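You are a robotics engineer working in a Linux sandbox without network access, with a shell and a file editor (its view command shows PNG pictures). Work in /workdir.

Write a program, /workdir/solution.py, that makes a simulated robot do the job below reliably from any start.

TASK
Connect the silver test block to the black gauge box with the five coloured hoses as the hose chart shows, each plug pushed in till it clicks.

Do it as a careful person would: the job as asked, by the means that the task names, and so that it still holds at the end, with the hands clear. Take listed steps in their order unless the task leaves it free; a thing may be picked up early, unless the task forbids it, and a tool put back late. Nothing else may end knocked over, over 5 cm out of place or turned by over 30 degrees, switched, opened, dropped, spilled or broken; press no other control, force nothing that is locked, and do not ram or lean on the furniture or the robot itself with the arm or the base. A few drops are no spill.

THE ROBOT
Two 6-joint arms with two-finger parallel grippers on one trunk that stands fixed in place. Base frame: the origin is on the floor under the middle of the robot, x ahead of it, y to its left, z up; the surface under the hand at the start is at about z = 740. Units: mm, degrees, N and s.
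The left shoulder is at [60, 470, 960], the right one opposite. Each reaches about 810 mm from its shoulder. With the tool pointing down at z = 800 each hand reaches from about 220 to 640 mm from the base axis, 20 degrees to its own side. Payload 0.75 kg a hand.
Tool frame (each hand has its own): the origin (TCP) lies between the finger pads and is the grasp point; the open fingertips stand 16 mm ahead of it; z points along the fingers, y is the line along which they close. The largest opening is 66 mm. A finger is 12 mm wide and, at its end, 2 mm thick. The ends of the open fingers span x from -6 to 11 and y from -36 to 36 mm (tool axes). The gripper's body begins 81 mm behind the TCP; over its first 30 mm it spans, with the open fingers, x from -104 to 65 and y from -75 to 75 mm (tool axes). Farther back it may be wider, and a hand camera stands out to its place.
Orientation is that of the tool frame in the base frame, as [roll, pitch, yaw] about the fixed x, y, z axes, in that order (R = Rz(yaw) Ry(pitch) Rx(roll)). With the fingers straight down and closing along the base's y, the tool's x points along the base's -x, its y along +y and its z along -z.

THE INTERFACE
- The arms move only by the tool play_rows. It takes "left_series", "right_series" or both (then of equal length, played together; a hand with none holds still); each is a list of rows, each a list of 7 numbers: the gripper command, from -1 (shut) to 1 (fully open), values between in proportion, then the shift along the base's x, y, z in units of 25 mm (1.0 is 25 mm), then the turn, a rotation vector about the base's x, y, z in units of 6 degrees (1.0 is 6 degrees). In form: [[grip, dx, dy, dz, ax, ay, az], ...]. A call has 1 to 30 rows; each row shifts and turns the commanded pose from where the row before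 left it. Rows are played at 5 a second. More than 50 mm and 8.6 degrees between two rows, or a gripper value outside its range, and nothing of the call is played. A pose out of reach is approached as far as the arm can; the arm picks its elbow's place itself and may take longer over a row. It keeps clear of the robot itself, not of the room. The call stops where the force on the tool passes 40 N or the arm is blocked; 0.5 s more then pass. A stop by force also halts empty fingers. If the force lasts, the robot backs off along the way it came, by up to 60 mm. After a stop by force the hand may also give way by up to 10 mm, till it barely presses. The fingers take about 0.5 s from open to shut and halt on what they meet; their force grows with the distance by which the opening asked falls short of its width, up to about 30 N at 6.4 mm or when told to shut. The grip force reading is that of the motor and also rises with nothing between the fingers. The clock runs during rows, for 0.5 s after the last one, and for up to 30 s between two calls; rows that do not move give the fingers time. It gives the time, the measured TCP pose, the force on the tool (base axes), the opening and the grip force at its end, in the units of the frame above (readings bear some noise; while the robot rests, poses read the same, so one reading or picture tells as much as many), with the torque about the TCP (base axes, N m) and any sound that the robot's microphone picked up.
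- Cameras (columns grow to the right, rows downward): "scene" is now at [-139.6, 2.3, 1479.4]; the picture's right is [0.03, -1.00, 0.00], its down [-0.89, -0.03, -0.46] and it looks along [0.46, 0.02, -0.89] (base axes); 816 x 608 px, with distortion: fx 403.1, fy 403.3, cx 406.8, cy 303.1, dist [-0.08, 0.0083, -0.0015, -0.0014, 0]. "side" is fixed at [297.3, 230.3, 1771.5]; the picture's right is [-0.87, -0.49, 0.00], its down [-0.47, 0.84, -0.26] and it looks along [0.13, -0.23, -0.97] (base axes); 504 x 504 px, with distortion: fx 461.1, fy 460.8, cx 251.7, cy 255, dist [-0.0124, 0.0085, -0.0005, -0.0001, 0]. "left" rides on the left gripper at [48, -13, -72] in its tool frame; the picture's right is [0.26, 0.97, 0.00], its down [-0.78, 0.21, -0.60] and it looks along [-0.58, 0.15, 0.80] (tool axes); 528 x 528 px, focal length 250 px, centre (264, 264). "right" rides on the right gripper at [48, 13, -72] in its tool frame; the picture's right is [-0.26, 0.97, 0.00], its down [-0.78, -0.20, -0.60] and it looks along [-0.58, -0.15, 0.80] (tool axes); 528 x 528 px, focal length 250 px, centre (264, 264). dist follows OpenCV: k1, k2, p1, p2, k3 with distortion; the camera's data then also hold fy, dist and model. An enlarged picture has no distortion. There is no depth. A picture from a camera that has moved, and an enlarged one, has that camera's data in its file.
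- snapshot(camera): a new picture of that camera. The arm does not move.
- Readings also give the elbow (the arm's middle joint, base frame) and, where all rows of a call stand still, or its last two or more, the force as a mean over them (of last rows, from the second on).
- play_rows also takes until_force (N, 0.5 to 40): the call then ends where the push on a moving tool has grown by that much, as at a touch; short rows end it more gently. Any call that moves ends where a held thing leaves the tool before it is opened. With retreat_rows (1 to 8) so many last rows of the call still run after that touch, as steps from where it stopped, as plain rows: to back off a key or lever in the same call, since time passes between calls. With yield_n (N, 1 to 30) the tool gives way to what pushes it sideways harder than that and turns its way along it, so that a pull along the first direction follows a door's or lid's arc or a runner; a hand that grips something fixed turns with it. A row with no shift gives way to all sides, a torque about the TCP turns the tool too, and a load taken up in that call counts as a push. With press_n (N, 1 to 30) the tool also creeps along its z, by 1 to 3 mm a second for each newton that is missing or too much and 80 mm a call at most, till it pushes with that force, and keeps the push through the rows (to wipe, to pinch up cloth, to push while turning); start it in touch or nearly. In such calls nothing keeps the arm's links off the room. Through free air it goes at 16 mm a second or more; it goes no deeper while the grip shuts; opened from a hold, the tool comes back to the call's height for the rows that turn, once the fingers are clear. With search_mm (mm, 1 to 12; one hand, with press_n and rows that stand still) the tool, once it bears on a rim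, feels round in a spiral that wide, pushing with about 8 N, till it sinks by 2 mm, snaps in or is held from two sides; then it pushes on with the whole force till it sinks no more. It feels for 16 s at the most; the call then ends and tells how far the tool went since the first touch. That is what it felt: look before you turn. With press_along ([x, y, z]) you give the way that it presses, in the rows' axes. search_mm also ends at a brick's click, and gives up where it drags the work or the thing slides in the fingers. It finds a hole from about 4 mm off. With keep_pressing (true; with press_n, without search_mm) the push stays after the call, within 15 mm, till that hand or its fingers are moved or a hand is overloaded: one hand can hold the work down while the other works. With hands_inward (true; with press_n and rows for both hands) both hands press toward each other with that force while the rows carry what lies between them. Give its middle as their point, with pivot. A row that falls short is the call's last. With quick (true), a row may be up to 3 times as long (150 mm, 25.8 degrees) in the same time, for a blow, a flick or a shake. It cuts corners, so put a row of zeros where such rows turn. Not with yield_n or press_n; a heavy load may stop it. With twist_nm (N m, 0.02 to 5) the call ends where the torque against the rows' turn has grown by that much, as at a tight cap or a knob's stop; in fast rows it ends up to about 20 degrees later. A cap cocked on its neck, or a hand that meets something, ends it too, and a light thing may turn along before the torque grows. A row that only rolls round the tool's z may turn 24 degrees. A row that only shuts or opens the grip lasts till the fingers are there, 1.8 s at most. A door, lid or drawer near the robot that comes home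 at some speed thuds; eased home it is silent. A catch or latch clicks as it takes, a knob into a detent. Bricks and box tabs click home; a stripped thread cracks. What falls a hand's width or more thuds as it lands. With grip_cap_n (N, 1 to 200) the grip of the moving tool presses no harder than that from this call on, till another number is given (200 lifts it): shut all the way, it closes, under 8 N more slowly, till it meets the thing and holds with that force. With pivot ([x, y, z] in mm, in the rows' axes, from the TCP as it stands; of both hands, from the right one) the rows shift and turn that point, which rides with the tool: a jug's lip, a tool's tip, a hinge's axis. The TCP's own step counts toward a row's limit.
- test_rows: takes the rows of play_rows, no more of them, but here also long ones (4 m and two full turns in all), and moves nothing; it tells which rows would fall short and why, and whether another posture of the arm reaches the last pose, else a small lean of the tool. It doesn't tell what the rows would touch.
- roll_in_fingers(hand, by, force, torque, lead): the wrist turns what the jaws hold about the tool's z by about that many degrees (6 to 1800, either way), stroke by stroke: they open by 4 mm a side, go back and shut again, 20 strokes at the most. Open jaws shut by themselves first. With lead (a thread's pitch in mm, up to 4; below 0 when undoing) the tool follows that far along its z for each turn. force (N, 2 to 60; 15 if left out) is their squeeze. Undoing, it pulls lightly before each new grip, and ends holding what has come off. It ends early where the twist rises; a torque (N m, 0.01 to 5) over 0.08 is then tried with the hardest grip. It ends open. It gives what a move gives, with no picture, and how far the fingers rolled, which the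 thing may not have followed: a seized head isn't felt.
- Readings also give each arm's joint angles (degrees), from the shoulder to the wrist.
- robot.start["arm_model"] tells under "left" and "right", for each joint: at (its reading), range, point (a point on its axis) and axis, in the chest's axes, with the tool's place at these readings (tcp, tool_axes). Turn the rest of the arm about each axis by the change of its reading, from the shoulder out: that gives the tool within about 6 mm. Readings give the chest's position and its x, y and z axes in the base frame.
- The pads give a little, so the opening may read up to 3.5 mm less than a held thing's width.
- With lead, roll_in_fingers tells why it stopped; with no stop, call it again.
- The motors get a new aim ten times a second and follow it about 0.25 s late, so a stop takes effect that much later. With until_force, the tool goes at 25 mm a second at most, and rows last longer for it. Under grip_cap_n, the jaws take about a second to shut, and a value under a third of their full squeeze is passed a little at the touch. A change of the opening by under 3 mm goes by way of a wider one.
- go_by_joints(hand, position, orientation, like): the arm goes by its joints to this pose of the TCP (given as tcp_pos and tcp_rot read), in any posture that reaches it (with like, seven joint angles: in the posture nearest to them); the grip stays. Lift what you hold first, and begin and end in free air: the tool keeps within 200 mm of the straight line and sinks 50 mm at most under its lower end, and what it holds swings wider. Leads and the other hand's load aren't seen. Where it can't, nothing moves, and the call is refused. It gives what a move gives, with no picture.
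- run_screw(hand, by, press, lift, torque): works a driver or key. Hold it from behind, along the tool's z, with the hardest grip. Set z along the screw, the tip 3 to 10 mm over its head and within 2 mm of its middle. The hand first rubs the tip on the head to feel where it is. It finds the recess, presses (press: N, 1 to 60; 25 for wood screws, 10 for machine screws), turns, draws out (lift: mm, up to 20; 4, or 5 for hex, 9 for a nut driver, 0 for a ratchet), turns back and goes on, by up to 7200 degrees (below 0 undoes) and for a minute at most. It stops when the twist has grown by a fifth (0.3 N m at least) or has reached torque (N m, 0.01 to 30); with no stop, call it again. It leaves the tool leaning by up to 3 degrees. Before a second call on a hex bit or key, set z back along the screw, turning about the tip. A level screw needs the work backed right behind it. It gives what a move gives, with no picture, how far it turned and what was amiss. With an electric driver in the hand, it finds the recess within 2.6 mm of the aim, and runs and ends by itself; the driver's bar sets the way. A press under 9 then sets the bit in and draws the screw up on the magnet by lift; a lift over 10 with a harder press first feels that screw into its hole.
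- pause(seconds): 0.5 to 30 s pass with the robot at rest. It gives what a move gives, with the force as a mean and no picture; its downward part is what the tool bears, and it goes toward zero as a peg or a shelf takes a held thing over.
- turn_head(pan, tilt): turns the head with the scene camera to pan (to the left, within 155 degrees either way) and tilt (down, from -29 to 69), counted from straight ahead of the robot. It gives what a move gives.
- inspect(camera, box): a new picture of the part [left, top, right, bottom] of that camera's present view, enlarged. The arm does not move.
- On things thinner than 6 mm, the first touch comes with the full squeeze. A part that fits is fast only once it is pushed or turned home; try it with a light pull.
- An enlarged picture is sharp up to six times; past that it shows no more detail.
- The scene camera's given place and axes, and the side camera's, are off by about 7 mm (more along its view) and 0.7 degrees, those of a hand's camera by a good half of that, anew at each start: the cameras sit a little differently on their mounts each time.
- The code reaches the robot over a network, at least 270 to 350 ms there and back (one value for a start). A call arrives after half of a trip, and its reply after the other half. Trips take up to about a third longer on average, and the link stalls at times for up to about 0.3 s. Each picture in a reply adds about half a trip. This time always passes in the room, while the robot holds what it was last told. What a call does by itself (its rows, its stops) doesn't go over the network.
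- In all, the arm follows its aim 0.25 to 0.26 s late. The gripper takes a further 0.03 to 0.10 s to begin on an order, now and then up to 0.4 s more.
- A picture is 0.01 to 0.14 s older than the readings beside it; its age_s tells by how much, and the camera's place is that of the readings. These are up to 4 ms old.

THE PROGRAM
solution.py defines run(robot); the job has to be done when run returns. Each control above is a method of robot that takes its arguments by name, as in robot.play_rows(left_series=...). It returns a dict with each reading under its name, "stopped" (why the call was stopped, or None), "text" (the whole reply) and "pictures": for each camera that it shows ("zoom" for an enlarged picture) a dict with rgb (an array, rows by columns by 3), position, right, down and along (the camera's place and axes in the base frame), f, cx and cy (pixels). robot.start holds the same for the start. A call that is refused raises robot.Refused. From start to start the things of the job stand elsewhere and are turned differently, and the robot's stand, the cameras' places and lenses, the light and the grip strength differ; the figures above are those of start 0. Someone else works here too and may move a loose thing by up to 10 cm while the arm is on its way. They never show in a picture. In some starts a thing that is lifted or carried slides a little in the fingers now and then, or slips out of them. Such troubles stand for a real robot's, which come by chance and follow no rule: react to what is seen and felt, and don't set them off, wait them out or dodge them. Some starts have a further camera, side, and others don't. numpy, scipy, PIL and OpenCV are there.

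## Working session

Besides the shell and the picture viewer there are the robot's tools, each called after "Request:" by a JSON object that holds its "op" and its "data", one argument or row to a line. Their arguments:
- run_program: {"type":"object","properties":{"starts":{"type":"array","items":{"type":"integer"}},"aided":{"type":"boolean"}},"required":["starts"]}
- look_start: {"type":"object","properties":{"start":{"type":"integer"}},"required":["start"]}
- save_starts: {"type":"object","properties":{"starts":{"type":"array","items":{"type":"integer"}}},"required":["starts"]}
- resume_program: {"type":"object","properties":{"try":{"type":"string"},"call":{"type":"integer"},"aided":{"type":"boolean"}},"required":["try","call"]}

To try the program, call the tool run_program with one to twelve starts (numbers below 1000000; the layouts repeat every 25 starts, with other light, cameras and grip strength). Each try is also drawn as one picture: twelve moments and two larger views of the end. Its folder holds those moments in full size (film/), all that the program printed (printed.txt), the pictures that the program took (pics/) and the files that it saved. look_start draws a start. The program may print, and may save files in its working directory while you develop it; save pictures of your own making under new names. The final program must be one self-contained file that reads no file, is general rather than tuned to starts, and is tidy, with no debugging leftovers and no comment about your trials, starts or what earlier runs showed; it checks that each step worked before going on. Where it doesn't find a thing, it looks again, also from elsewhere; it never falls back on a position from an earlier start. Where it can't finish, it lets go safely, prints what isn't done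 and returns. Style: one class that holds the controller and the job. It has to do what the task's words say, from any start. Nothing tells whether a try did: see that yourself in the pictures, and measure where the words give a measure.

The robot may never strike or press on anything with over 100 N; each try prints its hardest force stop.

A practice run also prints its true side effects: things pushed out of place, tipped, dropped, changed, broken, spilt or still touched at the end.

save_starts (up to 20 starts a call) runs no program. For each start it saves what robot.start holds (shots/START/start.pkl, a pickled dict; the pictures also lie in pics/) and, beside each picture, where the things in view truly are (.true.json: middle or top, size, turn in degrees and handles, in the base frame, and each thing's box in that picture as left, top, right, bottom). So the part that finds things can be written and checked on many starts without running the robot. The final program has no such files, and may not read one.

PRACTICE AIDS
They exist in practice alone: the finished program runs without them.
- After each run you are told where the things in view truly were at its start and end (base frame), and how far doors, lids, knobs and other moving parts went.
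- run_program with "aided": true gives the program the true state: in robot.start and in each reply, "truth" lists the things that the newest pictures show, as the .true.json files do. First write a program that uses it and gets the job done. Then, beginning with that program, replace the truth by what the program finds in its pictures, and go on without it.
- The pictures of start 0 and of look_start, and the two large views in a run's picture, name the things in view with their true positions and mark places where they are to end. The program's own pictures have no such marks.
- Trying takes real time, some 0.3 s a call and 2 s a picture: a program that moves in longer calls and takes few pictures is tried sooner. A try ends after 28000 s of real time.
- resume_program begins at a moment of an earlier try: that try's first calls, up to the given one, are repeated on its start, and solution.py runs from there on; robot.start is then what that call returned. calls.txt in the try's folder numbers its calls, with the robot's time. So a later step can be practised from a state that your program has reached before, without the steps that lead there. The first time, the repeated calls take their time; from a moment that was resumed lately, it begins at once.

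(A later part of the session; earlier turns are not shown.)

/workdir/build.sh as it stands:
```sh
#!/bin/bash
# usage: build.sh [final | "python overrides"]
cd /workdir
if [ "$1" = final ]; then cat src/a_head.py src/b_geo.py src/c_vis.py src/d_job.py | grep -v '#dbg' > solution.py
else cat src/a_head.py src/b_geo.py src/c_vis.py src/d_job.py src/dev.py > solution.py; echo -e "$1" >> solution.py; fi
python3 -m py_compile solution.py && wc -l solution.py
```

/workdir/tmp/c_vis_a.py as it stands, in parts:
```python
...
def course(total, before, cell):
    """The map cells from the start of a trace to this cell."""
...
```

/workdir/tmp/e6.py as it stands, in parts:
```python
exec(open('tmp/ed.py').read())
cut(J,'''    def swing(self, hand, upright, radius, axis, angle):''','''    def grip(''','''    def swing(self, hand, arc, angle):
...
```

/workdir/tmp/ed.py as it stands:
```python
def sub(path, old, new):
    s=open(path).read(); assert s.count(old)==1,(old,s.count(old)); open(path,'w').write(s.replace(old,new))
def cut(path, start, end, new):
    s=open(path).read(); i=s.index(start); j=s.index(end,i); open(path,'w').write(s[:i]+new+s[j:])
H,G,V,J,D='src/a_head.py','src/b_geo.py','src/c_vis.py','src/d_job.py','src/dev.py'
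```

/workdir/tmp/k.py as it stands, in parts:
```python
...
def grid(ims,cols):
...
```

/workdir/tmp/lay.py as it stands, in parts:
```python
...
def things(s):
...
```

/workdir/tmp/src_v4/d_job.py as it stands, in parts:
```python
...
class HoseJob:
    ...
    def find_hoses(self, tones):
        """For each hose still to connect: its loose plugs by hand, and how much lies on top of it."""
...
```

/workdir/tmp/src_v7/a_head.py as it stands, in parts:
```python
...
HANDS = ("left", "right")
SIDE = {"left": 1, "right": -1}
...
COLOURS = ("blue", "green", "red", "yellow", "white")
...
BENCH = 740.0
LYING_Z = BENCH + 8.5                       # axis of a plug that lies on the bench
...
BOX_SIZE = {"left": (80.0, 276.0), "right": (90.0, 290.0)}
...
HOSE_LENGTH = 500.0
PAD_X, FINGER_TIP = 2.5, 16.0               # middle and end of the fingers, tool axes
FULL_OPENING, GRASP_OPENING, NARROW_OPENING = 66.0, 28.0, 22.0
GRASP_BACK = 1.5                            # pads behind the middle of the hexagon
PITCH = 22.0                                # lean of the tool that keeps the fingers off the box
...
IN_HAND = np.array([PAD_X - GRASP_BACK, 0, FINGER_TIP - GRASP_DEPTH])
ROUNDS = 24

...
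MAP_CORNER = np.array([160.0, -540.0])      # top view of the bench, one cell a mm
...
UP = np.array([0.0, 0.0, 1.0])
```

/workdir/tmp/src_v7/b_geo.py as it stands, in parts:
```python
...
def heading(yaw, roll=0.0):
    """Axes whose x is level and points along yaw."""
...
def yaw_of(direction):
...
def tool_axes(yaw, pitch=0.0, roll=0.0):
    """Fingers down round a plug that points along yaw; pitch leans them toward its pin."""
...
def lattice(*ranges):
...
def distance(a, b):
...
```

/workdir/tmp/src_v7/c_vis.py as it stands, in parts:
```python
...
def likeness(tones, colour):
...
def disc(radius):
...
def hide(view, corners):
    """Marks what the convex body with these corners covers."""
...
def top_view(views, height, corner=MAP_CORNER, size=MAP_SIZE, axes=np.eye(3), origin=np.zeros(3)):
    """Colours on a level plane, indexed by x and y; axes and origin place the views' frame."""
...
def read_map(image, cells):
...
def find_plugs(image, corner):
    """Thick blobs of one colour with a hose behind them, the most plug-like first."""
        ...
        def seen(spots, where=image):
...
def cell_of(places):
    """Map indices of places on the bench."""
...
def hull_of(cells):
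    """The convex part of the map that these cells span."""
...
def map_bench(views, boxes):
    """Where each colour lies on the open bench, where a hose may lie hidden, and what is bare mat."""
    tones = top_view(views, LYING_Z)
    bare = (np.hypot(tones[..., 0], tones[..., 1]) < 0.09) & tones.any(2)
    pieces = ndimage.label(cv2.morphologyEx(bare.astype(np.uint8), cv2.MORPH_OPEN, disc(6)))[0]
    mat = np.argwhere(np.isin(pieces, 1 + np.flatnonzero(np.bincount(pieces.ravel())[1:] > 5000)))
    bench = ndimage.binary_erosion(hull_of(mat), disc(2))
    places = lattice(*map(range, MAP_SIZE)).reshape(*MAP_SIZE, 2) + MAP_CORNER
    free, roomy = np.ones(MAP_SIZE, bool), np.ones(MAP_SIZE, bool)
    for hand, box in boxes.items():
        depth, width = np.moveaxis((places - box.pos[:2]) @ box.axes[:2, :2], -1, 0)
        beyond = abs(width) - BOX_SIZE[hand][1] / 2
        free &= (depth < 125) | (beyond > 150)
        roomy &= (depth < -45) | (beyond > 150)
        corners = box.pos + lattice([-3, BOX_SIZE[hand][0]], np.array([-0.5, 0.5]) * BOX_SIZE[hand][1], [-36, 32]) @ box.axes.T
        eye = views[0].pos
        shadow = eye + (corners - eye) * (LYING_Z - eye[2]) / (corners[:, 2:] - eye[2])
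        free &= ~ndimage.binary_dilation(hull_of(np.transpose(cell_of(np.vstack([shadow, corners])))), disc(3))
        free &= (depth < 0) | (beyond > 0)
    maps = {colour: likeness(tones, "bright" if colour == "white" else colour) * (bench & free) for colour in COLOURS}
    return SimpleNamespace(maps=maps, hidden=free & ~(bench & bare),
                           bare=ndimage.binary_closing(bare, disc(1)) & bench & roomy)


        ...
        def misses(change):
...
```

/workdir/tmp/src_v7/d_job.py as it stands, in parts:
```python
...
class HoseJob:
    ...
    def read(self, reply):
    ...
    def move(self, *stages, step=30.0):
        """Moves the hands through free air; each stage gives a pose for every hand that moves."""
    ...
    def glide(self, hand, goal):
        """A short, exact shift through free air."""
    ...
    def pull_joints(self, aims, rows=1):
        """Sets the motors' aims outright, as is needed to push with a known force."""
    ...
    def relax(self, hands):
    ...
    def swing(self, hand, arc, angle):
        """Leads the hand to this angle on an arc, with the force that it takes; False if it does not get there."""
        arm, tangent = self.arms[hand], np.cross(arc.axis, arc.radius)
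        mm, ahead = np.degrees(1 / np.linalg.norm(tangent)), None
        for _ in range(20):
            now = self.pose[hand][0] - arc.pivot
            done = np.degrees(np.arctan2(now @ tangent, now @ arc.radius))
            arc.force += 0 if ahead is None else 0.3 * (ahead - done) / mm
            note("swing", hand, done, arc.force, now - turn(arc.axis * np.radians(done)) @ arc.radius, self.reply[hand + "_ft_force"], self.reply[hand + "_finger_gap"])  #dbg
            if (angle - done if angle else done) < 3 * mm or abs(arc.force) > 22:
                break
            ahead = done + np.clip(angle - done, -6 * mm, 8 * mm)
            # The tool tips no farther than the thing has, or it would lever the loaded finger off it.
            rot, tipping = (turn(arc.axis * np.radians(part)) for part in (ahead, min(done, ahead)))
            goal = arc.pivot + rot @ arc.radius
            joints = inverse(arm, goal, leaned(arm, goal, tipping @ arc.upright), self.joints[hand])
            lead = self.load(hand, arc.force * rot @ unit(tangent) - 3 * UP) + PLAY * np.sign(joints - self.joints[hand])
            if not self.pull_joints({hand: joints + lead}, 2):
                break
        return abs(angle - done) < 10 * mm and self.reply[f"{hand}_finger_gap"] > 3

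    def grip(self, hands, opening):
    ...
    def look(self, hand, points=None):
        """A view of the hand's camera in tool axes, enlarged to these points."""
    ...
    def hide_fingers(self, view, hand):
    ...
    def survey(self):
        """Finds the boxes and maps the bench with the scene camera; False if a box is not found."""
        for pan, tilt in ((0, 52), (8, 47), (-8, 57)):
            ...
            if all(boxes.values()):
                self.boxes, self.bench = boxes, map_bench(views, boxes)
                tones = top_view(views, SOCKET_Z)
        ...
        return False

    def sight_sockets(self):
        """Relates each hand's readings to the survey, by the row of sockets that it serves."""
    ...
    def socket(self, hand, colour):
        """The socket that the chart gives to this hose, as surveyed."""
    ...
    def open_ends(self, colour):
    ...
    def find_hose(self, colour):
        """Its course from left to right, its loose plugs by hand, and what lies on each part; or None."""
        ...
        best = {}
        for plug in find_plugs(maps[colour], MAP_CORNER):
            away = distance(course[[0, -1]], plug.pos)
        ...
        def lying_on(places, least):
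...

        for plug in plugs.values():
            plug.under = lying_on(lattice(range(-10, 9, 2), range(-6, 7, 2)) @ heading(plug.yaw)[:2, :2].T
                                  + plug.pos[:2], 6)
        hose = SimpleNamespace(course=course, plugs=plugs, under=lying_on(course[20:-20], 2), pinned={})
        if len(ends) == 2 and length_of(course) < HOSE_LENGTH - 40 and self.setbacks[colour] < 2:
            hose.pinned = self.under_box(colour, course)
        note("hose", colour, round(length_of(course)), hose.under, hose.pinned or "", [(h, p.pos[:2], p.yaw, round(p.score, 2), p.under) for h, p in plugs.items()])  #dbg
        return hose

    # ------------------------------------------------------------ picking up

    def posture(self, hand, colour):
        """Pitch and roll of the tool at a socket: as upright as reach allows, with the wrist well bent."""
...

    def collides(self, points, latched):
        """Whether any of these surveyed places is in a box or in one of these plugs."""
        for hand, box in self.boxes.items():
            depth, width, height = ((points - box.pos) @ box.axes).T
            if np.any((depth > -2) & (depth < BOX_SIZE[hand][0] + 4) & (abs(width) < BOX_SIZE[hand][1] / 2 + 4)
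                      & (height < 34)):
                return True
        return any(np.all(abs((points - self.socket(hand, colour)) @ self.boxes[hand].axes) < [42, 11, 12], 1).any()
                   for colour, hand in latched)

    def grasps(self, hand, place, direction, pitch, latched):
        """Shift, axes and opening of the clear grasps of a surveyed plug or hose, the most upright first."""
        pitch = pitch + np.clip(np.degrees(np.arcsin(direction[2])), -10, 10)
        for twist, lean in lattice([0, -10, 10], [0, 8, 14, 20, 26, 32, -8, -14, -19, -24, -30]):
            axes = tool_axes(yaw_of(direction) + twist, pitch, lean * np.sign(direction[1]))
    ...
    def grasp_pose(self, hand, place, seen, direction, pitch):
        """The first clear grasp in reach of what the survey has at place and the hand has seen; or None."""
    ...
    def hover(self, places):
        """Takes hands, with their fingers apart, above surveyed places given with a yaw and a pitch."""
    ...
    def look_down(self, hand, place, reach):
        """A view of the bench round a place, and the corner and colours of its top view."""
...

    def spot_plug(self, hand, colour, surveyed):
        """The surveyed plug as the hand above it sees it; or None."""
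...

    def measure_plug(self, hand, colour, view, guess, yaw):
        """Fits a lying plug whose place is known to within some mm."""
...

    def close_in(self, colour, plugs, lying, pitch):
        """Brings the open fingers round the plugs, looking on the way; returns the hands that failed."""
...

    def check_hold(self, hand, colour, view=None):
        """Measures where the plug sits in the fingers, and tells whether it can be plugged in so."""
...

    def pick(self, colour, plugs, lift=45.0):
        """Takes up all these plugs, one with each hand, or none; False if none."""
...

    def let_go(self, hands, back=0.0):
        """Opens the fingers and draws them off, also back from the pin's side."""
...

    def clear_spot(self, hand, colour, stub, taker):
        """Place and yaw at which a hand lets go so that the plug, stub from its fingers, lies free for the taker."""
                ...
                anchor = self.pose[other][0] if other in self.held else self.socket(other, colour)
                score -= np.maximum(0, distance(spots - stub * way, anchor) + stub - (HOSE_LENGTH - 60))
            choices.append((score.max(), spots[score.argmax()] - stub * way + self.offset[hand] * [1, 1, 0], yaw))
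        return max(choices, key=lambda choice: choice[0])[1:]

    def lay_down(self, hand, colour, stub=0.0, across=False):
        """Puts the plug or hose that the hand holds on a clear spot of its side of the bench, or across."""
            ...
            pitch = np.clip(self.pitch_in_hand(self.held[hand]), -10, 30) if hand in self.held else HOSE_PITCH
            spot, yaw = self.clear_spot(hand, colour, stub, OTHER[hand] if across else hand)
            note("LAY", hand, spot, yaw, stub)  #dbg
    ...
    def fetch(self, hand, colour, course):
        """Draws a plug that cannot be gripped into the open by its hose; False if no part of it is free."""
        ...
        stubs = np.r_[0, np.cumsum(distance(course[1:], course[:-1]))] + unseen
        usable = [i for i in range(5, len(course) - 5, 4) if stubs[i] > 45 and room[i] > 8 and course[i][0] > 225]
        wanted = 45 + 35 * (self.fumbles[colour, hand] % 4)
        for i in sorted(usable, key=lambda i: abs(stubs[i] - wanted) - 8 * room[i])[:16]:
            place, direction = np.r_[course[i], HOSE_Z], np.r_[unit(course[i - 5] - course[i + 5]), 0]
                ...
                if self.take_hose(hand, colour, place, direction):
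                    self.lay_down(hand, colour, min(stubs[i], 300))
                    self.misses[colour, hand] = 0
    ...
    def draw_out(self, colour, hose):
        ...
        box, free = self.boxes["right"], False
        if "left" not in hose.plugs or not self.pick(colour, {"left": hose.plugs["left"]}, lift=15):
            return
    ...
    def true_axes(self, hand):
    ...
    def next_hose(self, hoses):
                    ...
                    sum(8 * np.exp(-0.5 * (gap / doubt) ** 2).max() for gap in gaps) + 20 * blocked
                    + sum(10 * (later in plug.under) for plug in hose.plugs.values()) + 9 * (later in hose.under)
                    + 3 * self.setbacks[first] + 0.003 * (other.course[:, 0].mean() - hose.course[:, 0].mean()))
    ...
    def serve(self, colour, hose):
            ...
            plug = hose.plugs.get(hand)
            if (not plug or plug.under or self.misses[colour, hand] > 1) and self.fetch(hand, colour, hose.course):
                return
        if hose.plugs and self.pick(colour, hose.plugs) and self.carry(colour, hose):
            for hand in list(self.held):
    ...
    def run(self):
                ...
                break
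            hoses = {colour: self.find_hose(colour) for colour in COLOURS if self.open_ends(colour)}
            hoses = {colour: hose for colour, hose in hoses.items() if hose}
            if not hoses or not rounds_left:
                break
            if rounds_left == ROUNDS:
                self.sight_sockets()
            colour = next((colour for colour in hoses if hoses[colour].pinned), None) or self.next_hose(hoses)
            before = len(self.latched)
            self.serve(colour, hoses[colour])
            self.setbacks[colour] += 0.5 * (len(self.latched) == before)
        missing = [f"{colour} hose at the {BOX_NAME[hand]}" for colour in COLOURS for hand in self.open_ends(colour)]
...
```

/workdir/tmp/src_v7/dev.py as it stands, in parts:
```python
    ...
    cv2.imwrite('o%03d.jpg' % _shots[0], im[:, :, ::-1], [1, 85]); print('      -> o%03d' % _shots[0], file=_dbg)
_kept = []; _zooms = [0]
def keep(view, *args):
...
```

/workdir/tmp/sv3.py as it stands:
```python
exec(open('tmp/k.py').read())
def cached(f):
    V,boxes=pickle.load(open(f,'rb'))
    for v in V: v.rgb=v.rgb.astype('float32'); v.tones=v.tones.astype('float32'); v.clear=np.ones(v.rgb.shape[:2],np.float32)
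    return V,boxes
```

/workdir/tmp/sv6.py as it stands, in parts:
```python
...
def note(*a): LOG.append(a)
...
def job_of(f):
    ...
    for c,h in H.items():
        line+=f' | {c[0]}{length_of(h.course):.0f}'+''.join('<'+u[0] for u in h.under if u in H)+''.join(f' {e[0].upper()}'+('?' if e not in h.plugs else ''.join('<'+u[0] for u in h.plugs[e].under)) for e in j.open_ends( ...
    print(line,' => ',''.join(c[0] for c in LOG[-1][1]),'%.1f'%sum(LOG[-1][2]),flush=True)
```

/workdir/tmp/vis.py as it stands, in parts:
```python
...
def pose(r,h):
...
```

```bash
cd /workdir && cat > tmp/e40.py <<'E'
exec(open('tmp/ed.py').read())
sub(H,"FULL_OPENING, GRASP_OPENING, NARROW_OPENING = 66.0, 28.0, 22.0","FULL_OPENING, GRASP_OPENING, NARROW_OPENING, WEDGE_OPENING = 66.0, 28.0, 22.0, 19.0")
sub(H,"ROUNDS = 24","ROUNDS = 30")
# ---- swing
sub(J,"""            if (angle - done if angle else done) < 3 * mm or abs(arc.force) > 22:
                break
""","""            straight = done > 0.65 * angle > 0 and self.joints[hand][4] < np.radians(18)
            if straight or (angle - done if angle else done) < 3 * mm or abs(arc.force) > 22:
                break
""")
sub(J,"""            if not self.pull_joints({hand: joints + lead}, 2):
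                break
        return abs(angle - done) < 10 * mm and self.reply[f"{hand}_finger_gap"] > 3
""","""            if not self.pull_joints({hand: joints + lead}, 2) and self.reply["stopped"]:
                break
        return done > 0.65 * angle and self.reply[f"{hand}_finger_gap"] > 3
""")
sub(J,'''"""Leads the hand to this angle on an arc, with the force that it takes; False if it does not get there."""''',
'''"""Leads the hand to this angle on an arc, or till its wrist is nearly straight; False if far short."""''')
# ---- survey and peek
sub(J,"self.boxes, self.bench = boxes, map_bench(views, boxes)","self.boxes, self.views, self.bench = boxes, views, map_bench(views, boxes)")
sub(J,"    def sight_sockets(self):",'''    def look_behind_stand(self):
        """Maps the bench anew, with the hand cameras for the near part that the robot's stand hides."""
        self.opening = dict.fromkeys(HANDS, FULL_OPENING)
        self.move({hand: (np.array([295, 200 * SIDE[hand], BENCH + 190]), tool_axes(0, -5)) for hand in HANDS})
        views = list(self.views)
        for hand in HANDS:
            view = self.hide_fingers(self.look(hand), hand)
            pos, axes = self.pose[hand][0] - self.offset[hand], self.true_axes(hand)
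            view.pos, view.axes = pos + axes @ view.pos, axes @ view.axes
            hide(view, lattice([310, 900], [-800, 800], [LYING_Z]))
            hide(view, lattice([150, 400], [0, -300 * SIDE[hand]], [LYING_Z]))
            views.append(view)
        self.bench = map_bench(views, self.boxes)
        peeked(views)  #dbg

    def sight_sockets(self):''')
sub(D,"_kept = []","""def peeked(views):
    V = [SimpleNamespace(**{**vars(v), 'tones': v.rgb}) for v in views]
    _shots[0] += 1; im = top_view(V, LYING_Z)[::-1, ::-1, ::-1]
    cv2.imwrite('o%03d.jpg' % _shots[0], np.clip(255 * (im / 255) ** 0.8, 0, 255).astype('uint8')); note('PEEK'); print('      -> o%03d' % _shots[0], file=_dbg)
_kept = []""")
cut(J,"        for plug in plugs.values():\n            plug.under","        hose = SimpleNamespace(course",'''        for plug in plugs.values():
            plug.near = lying_on(lattice(range(-10, 9, 2), range(-14, 15, 2)) @ heading(plug.yaw)[:2, :2].T
                                 + plug.pos[:2], 6)
''')
sub(J,"round(p.score, 2), p.under)","round(p.score, 2), p.near)")
sub(J,"sum(10 * (later in plug.under) for plug","sum(10 * (later in plug.near) for plug")
sub(J,"    # ------------------------------------------------------------ picking up\n",'''    def find_hoses(self):
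        """The hoses that are not connected yet; for those with a plug missing, it looks again from above."""
        hoses = {colour: self.find_hose(colour) for colour in COLOURS if self.open_ends(colour)}
        unclear = [colour for colour, hose in hoses.items() if not hose or len(hose.plugs) < len(self.open_ends(colour))]
        if unclear:
            self.look_behind_stand()
            hoses.update({colour: self.find_hose(colour) or hoses[colour] for colour in unclear})
        return {colour: hose for colour, hose in hoses.items() if hose}

    # ------------------------------------------------------------ picking up
''')
# ---- collisions
cut(J,"    def collides(self","    def grasps(self",'''    def collides(self, points, latched):
        """Whether any of these surveyed places is in a box, in one of these plugs or in some other thing."""
        height = points[:, 2] - BENCH
        margin = 2 + 0.1 * height
        for hand, box in self.boxes.items():
            depth, width, _ = ((points - box.pos) @ box.axes).T
            if np.any((depth > -margin) & (depth < BOX_SIZE[hand][0] + margin)
                      & (abs(width) < BOX_SIZE[hand][1] / 2 + margin) & (height < 70)):
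                return True
        return np.any(self.bench.things[cell_of(points)] & (height < 35)) or any(
            np.all(abs((points - self.socket(hand, colour)) @ self.boxes[hand].axes) < [42, 11, 12], 1).any()
            for colour, hand in latched)

''')
sub(V,"""    return SimpleNamespace(maps=maps, hidden=free & ~(bench & bare),
""","""    things = cv2.morphologyEx((bench & free & ~bare).astype(np.uint8), cv2.MORPH_OPEN, disc(11)) > 0
    return SimpleNamespace(maps=maps, things=things, hidden=free & ~(bench & bare),
""")
sub(V,"where a hose may lie hidden, and what is bare mat.","what else stands there, what hides it, and what is bare.")
# ---- picking
cut(J,"    def spot_plug(self","    def measure_plug(self",'''    def spot_plug(self, hand, colour, plug):
        """Measures a surveyed plug from the hand above it, and where the fingers can get down beside it."""
        guess, way = plug.pos + self.offset[hand], heading(plug.yaw)[:, 0]
        view, corner, tones = self.look_down(hand, guess, 55)
        blobs = [blob for blob in find_plugs(likeness(tones, colour), corner) if distance(blob.pos, guess) < 55]
        note("spot", hand, [(p.pos[:2] - guess[:2], p.yaw, round(p.score, 2), round(p.hose, 2)) for p in blobs])  #dbg
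        for blob in blobs[:2]:
            yaws = [blob.yaw, blob.yaw + 180] + [plug.yaw] * int(abs(heading(blob.yaw)[:, 0] @ way) < 0.98)
            plug.seen = max((self.measure_plug(hand, colour, view, np.r_[blob.pos[:2], guess[2]], yaw) for yaw in yaws),
                            key=lambda found: found.quality + 0.03 * found.axes[:, 0] @ way)
            if plug.seen.quality > 0.45:
                others = np.max([likeness(tones, other) for other in COLOURS if other != colour], 0)
                rot = heading(yaw_of(plug.seen.axes[:, 0]))[:2, :2].T
                beside = lattice(range(-12, 9, 2), np.r_[-19:-7, 8:20])
                crowding = {ahead: (read_map(others, (beside + [ahead, 0]) @ rot + blob.pos[:2] - corner) > 0.5)
                            @ (20 - abs(beside[:, 1])) + ahead for ahead in (0, 12, 24)}
                plug.crowded = crowding[0] > 40
                plug.entry = min((ahead for ahead in crowding if not ahead or plug.crowded
                                  and self.plug_grasp(hand, plug, ahead)), key=crowding.get)
                if plug.crowded: note("CROWDED", hand, plug.entry, crowding)  #dbg
                return True
        return False

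''')
cut(J,"    def close_in(self","    def check_hold(self",'''    def plug_grasp(self, hand, plug, ahead=0.0):
        way = plug.seen.axes[:, 0]
        return self.grasp_pose(hand, plug.pos + ahead * way, plug.seen.pos + ahead * way, way, plug.pitch)

    def look_again(self, hand, colour, plug):
        """Measures a lying plug anew, and returns how far it is from where it was seen last."""
        last = plug.seen
        view = self.look_down(hand, last.pos, 26)[0]
        plug.seen = self.measure_plug(hand, colour, view, last.pos, yaw_of(last.axes[:, 0]))
        return plug.seen.pos - last.pos

    def approach(self, colour, plugs):
        """Brings the fingers just above the plugs, and gets other hoses out of their way; returns who failed."""
        goals = {hand: self.plug_grasp(hand, plug, plug.entry) for hand, plug in plugs.items()}
        if not all(goals.values()):
            return [hand for hand in plugs if not goals[hand]]
        self.move({hand: (goal.pos - 22 * goal.axes[:, 2], goal.axes) for hand, goal in goals.items()}, step=12)
        for hand, goal in goals.items():
            correction = self.look_again(hand, colour, plugs[hand])
            if plugs[hand].seen.quality < 0.42:
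                return [hand]
            if plugs[hand].crowded:
                # The fingers go down close to the plug and then spread, or they would trap the other hose.
                self.opening[hand] = WEDGE_OPENING
                for height in (15, 7, 0):
                    self.glide(hand, goal.pos + correction - height * goal.axes[:, 2])
                self.grip([hand], goal.opening + 10)
        return []

    def close_in(self, colour, plugs):
        """Brings the open fingers round the plugs' hexagons; returns the hands that failed."""
        hands, off = list(plugs), {}
        for allowance in (0, 3, 5):
            goals = {hand: self.plug_grasp(hand, plugs[hand]) for hand in hands}
            if not all(goals.values()):
                return [hand for hand in hands if not goals[hand]]
            self.opening.update({hand: goal.opening for hand, goal in goals.items()})
            self.move({hand: (goal.pos, goal.axes) for hand, goal in goals.items()}, step=6)
            for hand, goal in goals.items():
                correction = self.look_again(hand, colour, plugs[hand])
                pos, axes = self.pose[hand]
                blocked = pos[2] - goal.pos[2]
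                if plugs[hand].seen.quality < 0.42 or blocked > 8:
                    return [hand]
                off[hand] = abs((goal.pos + correction + UP * np.clip(blocked, 0, allowance) - pos) @ axes)
            hands = [hand for hand in hands if np.any(off[hand] > [3, 3, 2.5])]
            if not hands:
                break
        return [hand for hand in hands if off[hand].max() > 5]

''')
cut(J,"    def pick(self","    def let_go(self",'''    def spot_plugs(self, colour, plugs):
        """Takes the hands above the plugs, turned like them; returns the hands that do not see theirs."""
        askew = list(plugs)
        for _ in range(2):
            self.hover({hand: (plugs[hand].pos, plugs[hand].yaw, plugs[hand].pitch) for hand in askew})
            unseen = [hand for hand in askew if not self.spot_plug(hand, colour, plugs[hand])]
            if unseen:
                return unseen
            askew = [hand for hand in askew if plugs[hand].seen.axes[:, 0] @ heading(plugs[hand].yaw)[:, 0] < 0.8]
            if not askew:
                break
            for hand in askew:
                plugs[hand].yaw = yaw_of(plugs[hand].seen.axes[:, 0])
        return askew

    def lift(self, colour, plugs, height):
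        """Grips and lifts the plugs, or puts them down again and returns the hands whose hold is poor."""
        self.relax(plugs)
        self.grip(plugs, 0)
        low, high, leaning = {}, {}, {}
        for hand, plug in plugs.items():
            # A leaning hand first draws its plug to where it could be gripped upright.
            (pos, axes), way = self.pose[hand], plug.seen.axes[:, 0]
            side = np.cross(UP, way)
            leaning[hand] = axes[:, 2] @ side
            low[hand] = pos - 115 * leaning[hand] * side - 5 * way + 5 * UP, axes
            high[hand] = low[hand][0] + (height - 5) * (UP - way / 4), axes
            self.held[hand] = SimpleNamespace(pos=IN_HAND, axes=tool_axes(0, plug.pitch).T, quality=1)
        self.move(low, high, step=12)
        failed = [hand for hand in plugs if not self.check_hold(hand, colour)
                  or (abs(leaning[hand]) > 0.1 and self.held[hand].pos[2] > FINGER_TIP - 0.7)]
        holding = {hand: pose for hand, pose in low.items() if self.reply[f"{hand}_finger_gap"] > 3}
        if failed and holding:
            self.move(holding, step=15)
        return failed

    def pick(self, colour, plugs, height=45.0):
        """Takes up all these plugs, one with each hand, or none; False if none."""
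        for hand, plug in plugs.items():
            plug.pitch = self.posture(hand, colour)[0]
        failed = (self.spot_plugs(colour, plugs) or self.approach(colour, plugs) or self.close_in(colour, plugs)
                  or self.lift(colour, plugs, height))
        if failed:
            note("MISSED", failed)  #dbg
            self.misses.update((colour, hand) for hand in failed)
            self.let_go(list(plugs))
        return not failed

''')
sub(J,"lift=15):","height=15):")
# ---- laying down
sub(J,"def clear_spot(self, hand, colour, stub, taker):","def clear_spot(self, hand, colour, stub, taker, far_end):")
sub(J,"""                score -= np.maximum(0, distance(spots - stub * way, anchor) + stub - (HOSE_LENGTH - 60))
""","""                score -= np.maximum(0, distance(spots - stub * way, anchor) + stub - (HOSE_LENGTH - 60))
            elif far_end is not None:
                # The stiff hose would push its other plug off the bench or into other things.
                score -= np.maximum(0, distance(self.pose[hand][0], far_end) - 10 - distance(spots - stub * way, far_end))
""")
sub(J,"def lay_down(self, hand, colour, stub=0.0, across=False):","def lay_down(self, hand, colour, stub=0.0, far_end=None, across=False):")
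sub(J,"OTHER[hand] if across else hand)","OTHER[hand] if across else hand, far_end)")
sub(J,"self.lay_down(hand, colour, min(stubs[i], 300))","self.lay_down(hand, colour, min(stubs[i], 300), course[-1] + self.offset[hand][:2])")
sub(J,"and room[i] > 8 and course[i][0] > 225]","and room[i] > 8 and course[i][0] > 205]")
sub(J,"key=lambda i: abs(stubs[i] - wanted) - 8 * room[i])[:16]:","key=lambda i: abs(stubs[i] - wanted) - 8 * room[i] + 5 * max(0, 245 - course[i][0]))[:16]:")
# ---- serving
sub(J,"""            if (not plug or plug.under or self.misses[colour, hand] > 1) and self.fetch(hand, colour, hose.course):
                return
""","""            free = plug and self.grasp_pose(hand, plug.pos, plug.pos + self.offset[hand], heading(plug.yaw)[:, 0], PITCH)
            if (not free or self.misses[colour, hand] > 1) and self.fetch(hand, colour, hose.course):
                return
""")
cut(J,"            hoses = {colour: self.find_hose(colour) for colour in COLOURS if self.open_ends(colour)}\n            hoses = {colour: hose for","            colour = next(","""            if rounds_left == ROUNDS:
                self.sight_sockets()
            hoses = self.find_hoses() if rounds_left else {}
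            if not hoses:
                break
""")
E
python3 tmp/e40.py && sed -i 's/ for u in h.plugs\[e\].under)) for e in j.open_ends(c) if e not in h.plugs or h.plugs\[e\].under)/ for u in h.plugs[e].near)+("" if j.graspable(e,h.plugs[e],j.latched) else "#")) for e in j.open_ends(c) if e not in h.plugs or h.plugs[e].near or not j.graspable(e,h.plugs[e],j.latched))/' tmp/sv6.py && ./build.sh "ROUNDS=14" && cat tmp/sv2.py | head -20 && ls tmp/sc | grep -c . && ls tmp/sc | grep "_00[01][0-9]" | tr '\n' ' '
```

```text
1643 solution.py
# cache all surveys of runs: tones top view + boxes
exec(open('tmp/sv.py').read().split("if __name__")[0])
import os
os.makedirs('tmp/sc',exist_ok=True)
for d in sorted(glob.glob(f'runs/{sys.argv[1]}_start*'))[int(sys.argv[2])::2]:
    run=d[5:]; mat=None
    for t,P in surveys(run):
        P=[load(p) for p in P]
        if len(P)<2: continue
        if mat is None: mat=mat_colour(P[1])
        V=[make_view(p,mat) for p in P]
        boxes={h:find_box(V,h) for h in HANDS}
        for v in V: v.rgb=v.rgb.astype('uint8'); v.tones=v.tones.astype('float16'); v.clear=None
        pickle.dump((V,boxes),open(f'tmp/sc/{run}_{t:04.0f}.pkl','wb'))
175
024_start0_0011.pkl 024_start10_0010.pkl 024_start11_0010.pkl 024_start1_0013.pkl 024_start2_0011.pkl 024_start3_0011.pkl 024_start4_0010.pkl 024_start5_0010.pkl 024_start6_0011.pkl 024_start7_0011.pkl 024_start8_0010.pkl 024_start9_0011.pkl 027_start12_0011.pkl 027_start13_0011.pkl 027_start14_0010.pkl 027_start15_0010.pkl 027_start16_0011.pkl 027_start17_0011.pkl 027_start18_0011.pkl 027_start20_0010.pkl 027_start21_0011.pkl 027_start22_0011.pkl 027_start23_0011.pkl 027_start24_0011.pkl 033_start19_0011.pkl 033_start4_0010.pkl 033_start8_0010.pkl 
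```

```bash
cd /workdir && (python3 tmp/sv6.py '*_00[01][0-9].pkl' 0 2 > tmp/x0.txt & python3 tmp/sv6.py '*_00[01][0-9].pkl' 1 2 > tmp/x1.txt; wait); sort tmp/x0.txt tmp/x1.txt; cat > tmp/th.py <<'E'
exec(open('tmp/sv6.py').read().split("if __name__=='__main__':\n  for")[0])
ims=[]
for n in sys.argv[1:]:
    j,V=job_of(f'tmp/sc/{n}.pkl')
    for v in V: v.tones=v.rgb.astype(np.float32)
    im=top_view(V,LYING_Z); im[j.bench.things]=im[j.bench.things]*0.5+[127,0,127]
    ims.append(cv2.resize(im[::-1,::-1,::-1].astype('uint8'),(540,295),interpolation=cv2.INTER_AREA))
grid(ims,3)
E
python3 tmp/th.py 024_start0_0430 024_start6_0011 027_start13_0011 024_start3_0399 024_start4_0458 027_start18_0011
```

```text
start0_0011 | b567 | g564 | r580 L# | y544 R# | w593  =>  rbywg 3.3
start10_0010 | b572 R<r# | g547 | r568 | y565 R# | w364<g L?  =>  ygrbw 8.9
start11_0010 | b558<w<r L<r# | g586 | r583<b | y561 | w591 R<b#  =>  yrwbg 26.9
start12_0011 | b571 | g600 R<r# | r571 | y568 R# | w603  =>  ywrbg -1.4
start13_0011 | b542 | g547 | r570 | y565 L# R# | w594 R<r  =>  rbwyg 3.8
start14_0010 | b581<w | g603<r | r532 L? | y577 L# R# | w593  =>  wbyrg -1.8
start15_0010 | b549 | g564 | r542 | y571 L# | w594  =>  rwbyg 7.4
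start16_0011 | b556 | g553 | r577<w | y559 R# | w589<g  =>  ygwrb 2.0
start17_0011 | b580<r R<r# | g535 | r560 | y541 | w587  =>  yrbwg -0.0
start18_0011 | b563 | g560<w | r582 | y541 L# R# | w598<g R<g  =>  yrgwb 9.1
start19_0011 | b559 | g62 L? R? | r557 R# | y203 L# R# | w551  =>  wbyrg 4.8
start1_0013 | b563 R# | g566 | r570 L<w# R# | y562<b L# R# | w582  =>  wrbyg 6.2
start20_0010 | b524 | g556<w | r553 | y550 L# | w558 R<g  =>  yrbgw 8.3
start21_0011 | b589 R<y# | g598 | r572 | y575<b L# | w597 R<r#  =>  rbywg 12.4
start22_0011 | b567<y | g568 | r552<b | y565<b | w588  =>  brywg 15.2
start23_0011 | b564 | g570 | r571 | y548 L# R# | w589  =>  yrgbw 3.4
start24_0011 | b563<y | g563 | r578 | y558 R# | w588 R#  =>  yrbwg -1.2
start2_0011 | b567 R# | g564 | r586 | y563 | w597<r  =>  yrwbg -1.5
start3_0011 | b551 | g585 | r553 | y573 L# R# | w522  =>  rwgby 10.0
start4_0010 | b581 | g583 | r552<b L# | y215 L<r# R? | w558  =>  brywg 7.5
start4_0010 | b582 | g585 | r554<b L# | y218 L<r# R? | w558  =>  brywg 7.4
start5_0010 | b592 L# | g573 | r590 R# | y546 L# R# | w573  =>  ybrwg 3.0
start6_0011 | b561 L# R# | g557 | r583 L# R# | y589 L# R# | w588  =>  yrbwg -3.2
start7_0011 | b601<y R# | g569<w | r568 | y588<b R# | w600  =>  rbywg 14.4
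start8_0010 | b552 | g568 | r533 | y164 L# R? | w576  =>  byrwg -0.7
start8_0010 | b569 | g570 | r552 | y165 L# R? | w581  =>  byrwg -0.5
start9_0011 | b534<w | g578 | r580<y L<w | y582<b | w555<y  =>  wbyrg 16.1
```

View /workdir/tmp/a.png

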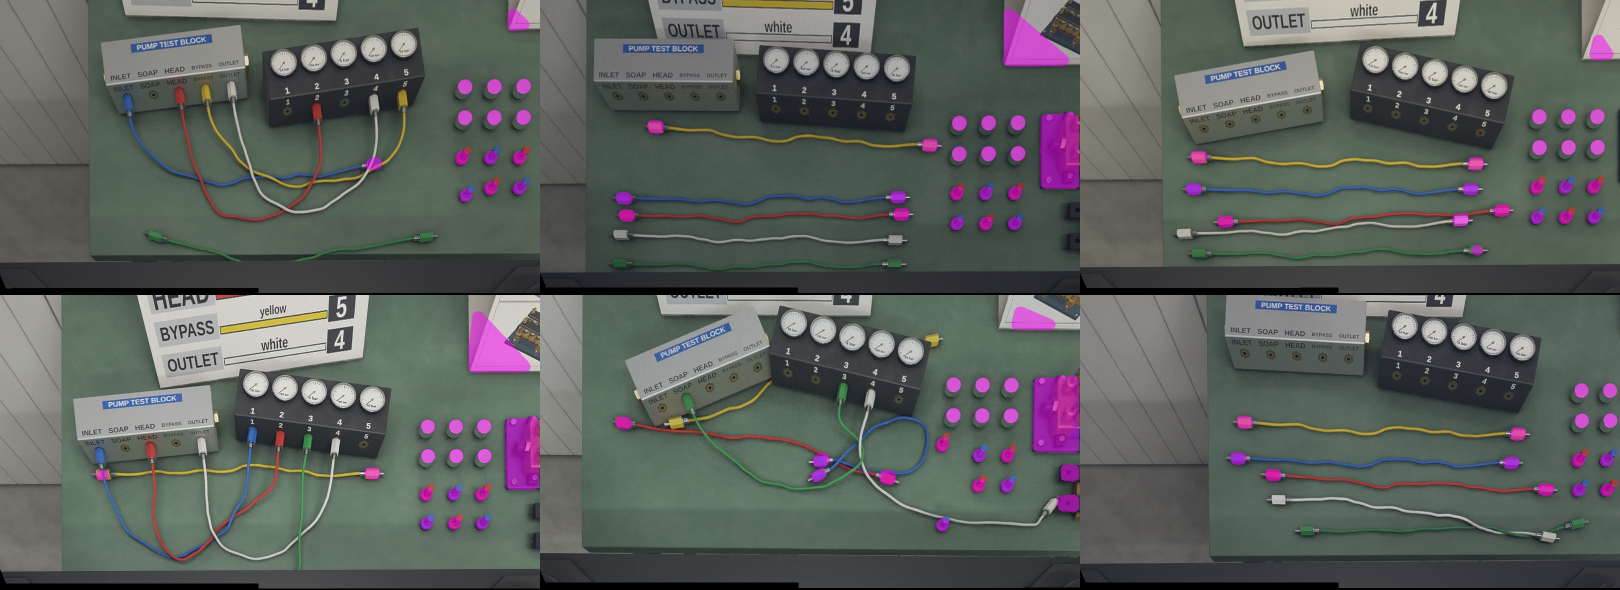

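```bash
cd /workdir && cat > tmp/e41.py <<'E'
exec(open('tmp/ed.py').read())
cut(V,"    things = cv2.morphologyEx((bench","                           bare=ndimage","""    plugs = {colour: find_plugs(maps[colour], MAP_CORNER) for colour in COLOURS}
    things = bench & free & ~bare
    for plug in (plug for colour in COLOURS for plug in plugs[colour] if plug.score > 1.05):
        things &= ~hull_of(np.transpose(cell_of(plug.pos + lattice([-18, 18], [-10, 10], [0]) @ heading(plug.yaw).T)))
    return SimpleNamespace(maps=maps, plugs=plugs, hidden=free & ~(bench & bare),
                           things=ndimage.binary_opening(things, disc(11)),
""")
sub(J,"for plug in find_plugs(maps[colour], MAP_CORNER):","for plug in self.bench.plugs[colour]:")
sub(V,"things=ndimage.binary_opening(things, disc(11)),","things=cv2.morphologyEx(things.astype(np.uint8), cv2.MORPH_OPEN, disc(11)) > 0,")
E
python3 tmp/e41.py; (python3 tmp/sv6.py '*.pkl' 0 2 > tmp/x0.txt & python3 tmp/sv6.py '*.pkl' 1 2 > tmp/x1.txt; wait); sort tmp/x0.txt tmp/x1.txt | grep "#\|_00[01]" | cut -c1-110;  python3 tmp/th.py 024_start0_0430 024_start6_0011 027_start13_0011 024_start3_0399 024_start4_0458 027_start18_0011
```

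```text
start0_0011 | b567 | g564 | r580 | y544 | w593  =>  rbywg 3.3
start0_0430 | b567 R<w<y# | g592  =>  bg -0.3
start0_0527 | b567 R<w<y#  =>  b 0.0
start10_0010 | b572 R<r | g547 | r568 | y565 R# | w364<g L?  =>  ygrbw 8.9
start10_0181 | g563 L? | r572 L<b | y563 R# | w358<g L?  =>  yrgw -1.9
start10_0277 | g563 L? | y565 R# | w360<g L?  =>  ygw -1.0
start11_0010 | b558<w<r L<r | g586 | r583<b | y561 | w591 R<b  =>  yrwbg 26.9
start12_0011 | b571 | g600 R<r | r571 | y568 | w603  =>  ywrbg -1.4
start12_0192 | b572<y | g600 R<r | r571 | y520 L# | w606<y  =>  ywrbg -0.5
start12_0318 | b572<y | g600 R<r | r574 | y522 L# | w606  =>  ywrbg -0.8
start12_0424 | b575<y | g602 R<r | r552 | y524 L#  =>  yrbg -0.6
start12_0550 | b576<y | g599 R<r | r551 | y522 L#  =>  yrbg -0.2
start12_0837 | b575<y | g599<y R<r | r592<y L<g | y520 L#  =>  yrbg 10.0
start12_1070 | b576<g<y | g483 L? | y514 L<g#  =>  gyb 2.1
start13_0011 | b542 | g547 | r570 | y565 | w594 R<r  =>  rwybg 7.6
start13_0221 | g549 | y565 L# | w593  =>  wyg -0.2
start13_0256 | g548 | y565 L# | w598  =>  wyg -0.2
start13_0273 | g546 | y565 L# | w598  =>  wyg -0.2
start13_0375 | y565 L# | w597  =>  wy 0.4
start13_0479 | y567 L#  =>  y 0.0
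start13_0495 | y565 L#  =>  y 0.0
start13_0510 | y565 L#  =>  y 0.0
start13_0526 | y565 L#  =>  y 0.0
start14_0010 | b581<w | g603<r | r532 L? | y577 | w593  =>  wbyrg -1.8
start15_0010 | b549 | g564 | r542 | y571 | w594  =>  rwbyg 7.4
start16_0011 | b556 | g553 | r577<w | y559 | w589<g  =>  ygwrb 2.0
start17_0011 | b580<r R<r | g535 | r560 | y541 | w587  =>  yrbwg -0.0
start18_0011 | b563 | g560<w | r582 | y541 | w598<g R<g  =>  yrgwb 9.1
start19_0011 | b559 | g62 L? R? | r557 | y203 | w551  =>  wbyrg 4.8
start1_0013 | b563 | g566 | r570 L<w | y562<b | w582  =>  wrbyg 6.2
start20_0010 | b524 | g556<w | r553 | y550 | w558 R<g  =>  yrbgw 8.3
start21_0011 | b589 R<y | g598 | r572 | y575<b | w597 R<r  =>  rbywg 12.4
start22_0011 | b567<y | g568 | r552<b | y565<b | w588  =>  brywg 15.2
start23_0011 | b564 | g570 | r571 | y548 | w589  =>  yrgbw 3.4
start24_0011 | b563<y | g563 | r578 | y558 | w588  =>  yrbwg -1.2
start2_0011 | b567 | g564 | r586 | y563 | w597<r  =>  yrwbg -1.5
start3_0011 | b551 | g585 | r553 | y573 | w522  =>  yrwgb 8.4
start3_0111 | g553 L? | r553 | y572 L<b# | w551  =>  yrwg -1.0
start3_0207 | g551 L? | y570 L<b# | w574  =>  ywg -0.4
start3_0308 | g141 L? | y570 L<b#  =>  yg -0.6
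start3_0399 | g224 L? | y570<g L<b#  =>  gy 0.3
start4_0010 | b581 | g583 | r552<b | y215 L<r R? | w558  =>  brywg 7.5
start4_0010 | b582 | g585 | r554<b | y218 L<r R? | w558  =>  brywg 7.4
start4_0265 | b410<w L# R? | g587 | r496<w<b L? R<w | y221 L# R? | w566 R<b  =>  bwryg 15.8
start4_0368 | b411 L<g# R? | r497<b<w L? R<w | y221 L? R? | w547 R<b  =>  bwry 1.0
start4_0390 | b408<w L<r# R? | r487<b R<b | y218 L<r# R? | w522 L<r R?  =>  wbry 31.3
start4_0458 | b409<w L# R? | r488<b<w R<b | y218 L<r# R? | w560<b L#  =>  bwry 18.1
start4_0499 | b278<w L? | r488<w<b R<b | y217 L<r# R? | w561<b L#  =>  bwry 18.1
start5_0010 | b592 | g573 | r590 | y546 | w573  =>  ybrwg 3.0
start6_0011 | b561 | g557 | r583 | y589 | w588  =>  yrbwg -3.2
start7_0011 | b601<y | g569<w | r568 | y588<b | w600  =>  rbywg 14.4
start8_0010 | b552 | g568 | r533 | y164 R? | w576  =>  byrwg -0.7
start8_0010 | b569 | g570 | r552 | y165 R? | w581  =>  byrwg -0.5
start8_0115 | b570<y | g573 | r549<y | y552 L# R<b | w581<y  =>  byrwg 8.9
start9_0011 | b534<w | g578 | r580<y L<w | y582<b | w555<y  =>  wbyrg 16.1
```

View /workdir/tmp/a.png

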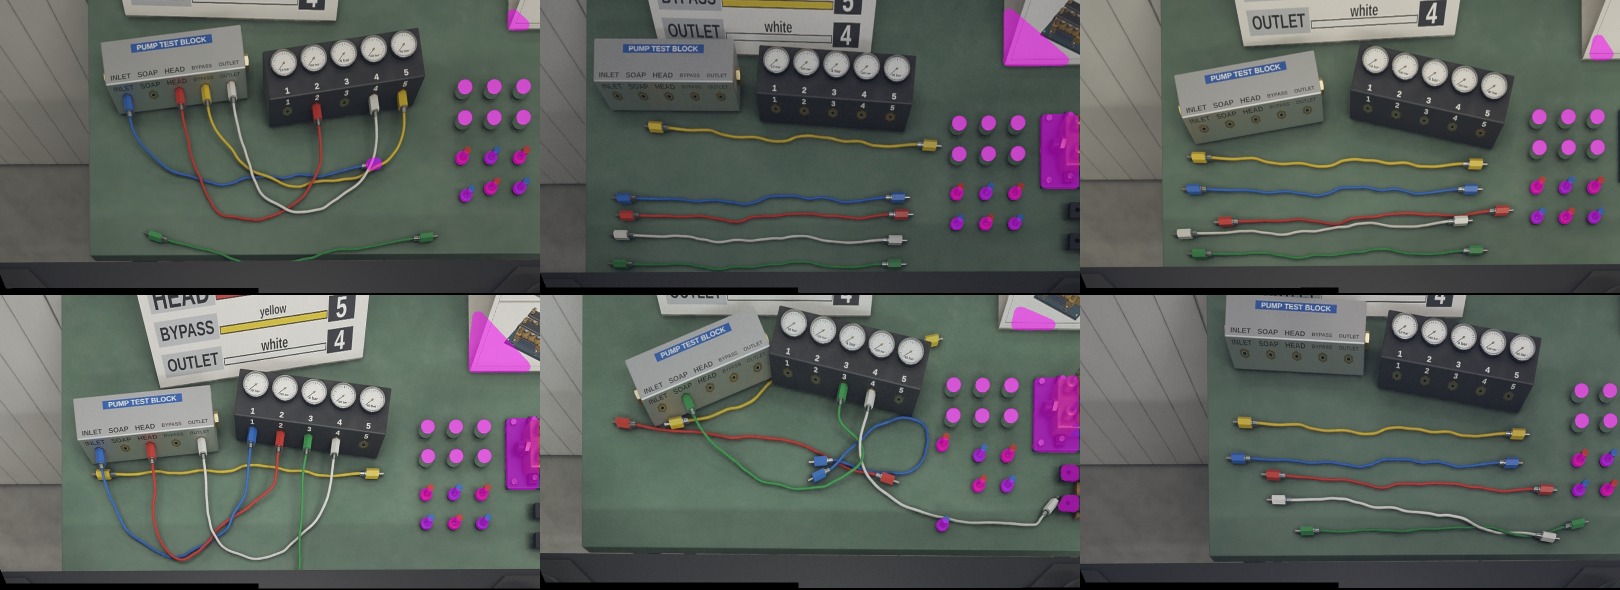

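```bash
cd /workdir && cat > tmp/th2.py <<'E'
exec(open('tmp/sv6.py').read().split("if __name__=='__main__':\n  for")[0])
for f in sorted(glob.glob('tmp/sc/*_00[01][0-9].pkl')):
    j,V=job_of(f); h=j.find_hose('yellow'); out=[]
    for e,p in h.plugs.items():
        way=heading(p.yaw)[:,0]; g=next(j.grasps(e,p.pos,way,PITCH,set()),None)
        out.append((e[0],p.pos[:2].astype(int).tolist(),int(((p.pos-j.boxes[e].pos)@j.boxes[e].axes)[0]),g and (round(np.degrees(np.arcsin(g[1][:,2]@np.cross(UP,way)))),g[2])))
    print(f[11:-9],out)
E
python3 tmp/th2.py; python3 tmp/th.py 024_start10_0010
```

```text
start0 [('l', [468, 233], -65, (0, 28.0)), ('r', [454, -321], -91, (0, 28.0))]
start10 [('l', [432, 292], -55, (0, 22.0)), ('r', [423, -266], -49, None)]
start11 [('l', [488, 337], -56, (0, 28.0)), ('r', [422, -208], -71, (0, 28.0))]
start1 [('l', [457, 218], -85, (0, 28.0)), ('r', [459, -331], -55, (0, 28.0))]
start2 [('l', [437, 378], -92, (0, 28.0)), ('r', [399, -177], -57, (0, 28.0))]
start3 [('l', [390, 334], -24, (-22, 22.0)), ('r', [393, -208], -30, (13, 22.0))]
start4 [('l', [526, 300], -69, (0, 28.0))]
start5 [('r', [469, -223], -120, (0, 28.0)), ('l', [466, 333], -33, (-13, 28.0))]
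start6 [('r', [458, -241], -27, (7, 28.0)), ('l', [495, 308], -36, (-13, 28.0))]
start7 [('l', [481, 225], -83, (0, 28.0)), ('r', [519, -327], -70, (0, 28.0))]
start8 [('l', [449, 240], -55, (-7, 28.0))]
start9 [('r', [277, -349], -213, (0, 28.0)), ('l', [394, 181], -42, (-7, 28.0))]
start12 [('l', [419, 390], -100, (0, 28.0)), ('r', [406, -170], -36, (7, 28.0))]
start13 [('l', [434, 303], -31, (-13, 22.0)), ('r', [421, -253], -38, (7, 28.0))]
start14 [('l', [420, 305], -45, (0, 28.0)), ('r', [414, -258], -45, (7, 28.0))]
start15 [('l', [409, 197], -28, (-22, 22.0)), ('r', [399, -358], -49, (0, 28.0))]
start16 [('l', [413, 260], -85, (0, 28.0)), ('r', [417, -287], -20, (13, 28.0))]
start17 [('l', [429, 348], -55, (0, 28.0)), ('r', [428, -200], -106, (0, 28.0))]
start18 [('l', [494, 211], -111, (0, 28.0)), ('r', [471, -338], -44, (7, 28.0))]
start20 [('l', [445, 294], -52, (-7, 22.0)), ('r', [467, -244], -86, (0, 28.0))]
start21 [('l', [492, 120], -58, (-13, 28.0)), ('r', [407, -435], -161, (0, 28.0))]
start22 [('l', [388, 245], -159, (0, 28.0)), ('r', [389, -309], -133, (0, 28.0))]
start23 [('l', [496, 192], -31, (-13, 22.0)), ('r', [472, -364], -26, (18, 22.0))]
start24 [('r', [492, -163], -23, (22, 22.0)), ('l', [394, 371], -141, (0, 28.0))]
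start19 [('r', [529, -343], 62, (-22, 22.0)), ('l', [435, 197], -43, (-18, 22.0))]
start4 [('l', [526, 300], -69, (0, 28.0))]
start8 [('l', [449, 238], -55, (-7, 22.0))]
```

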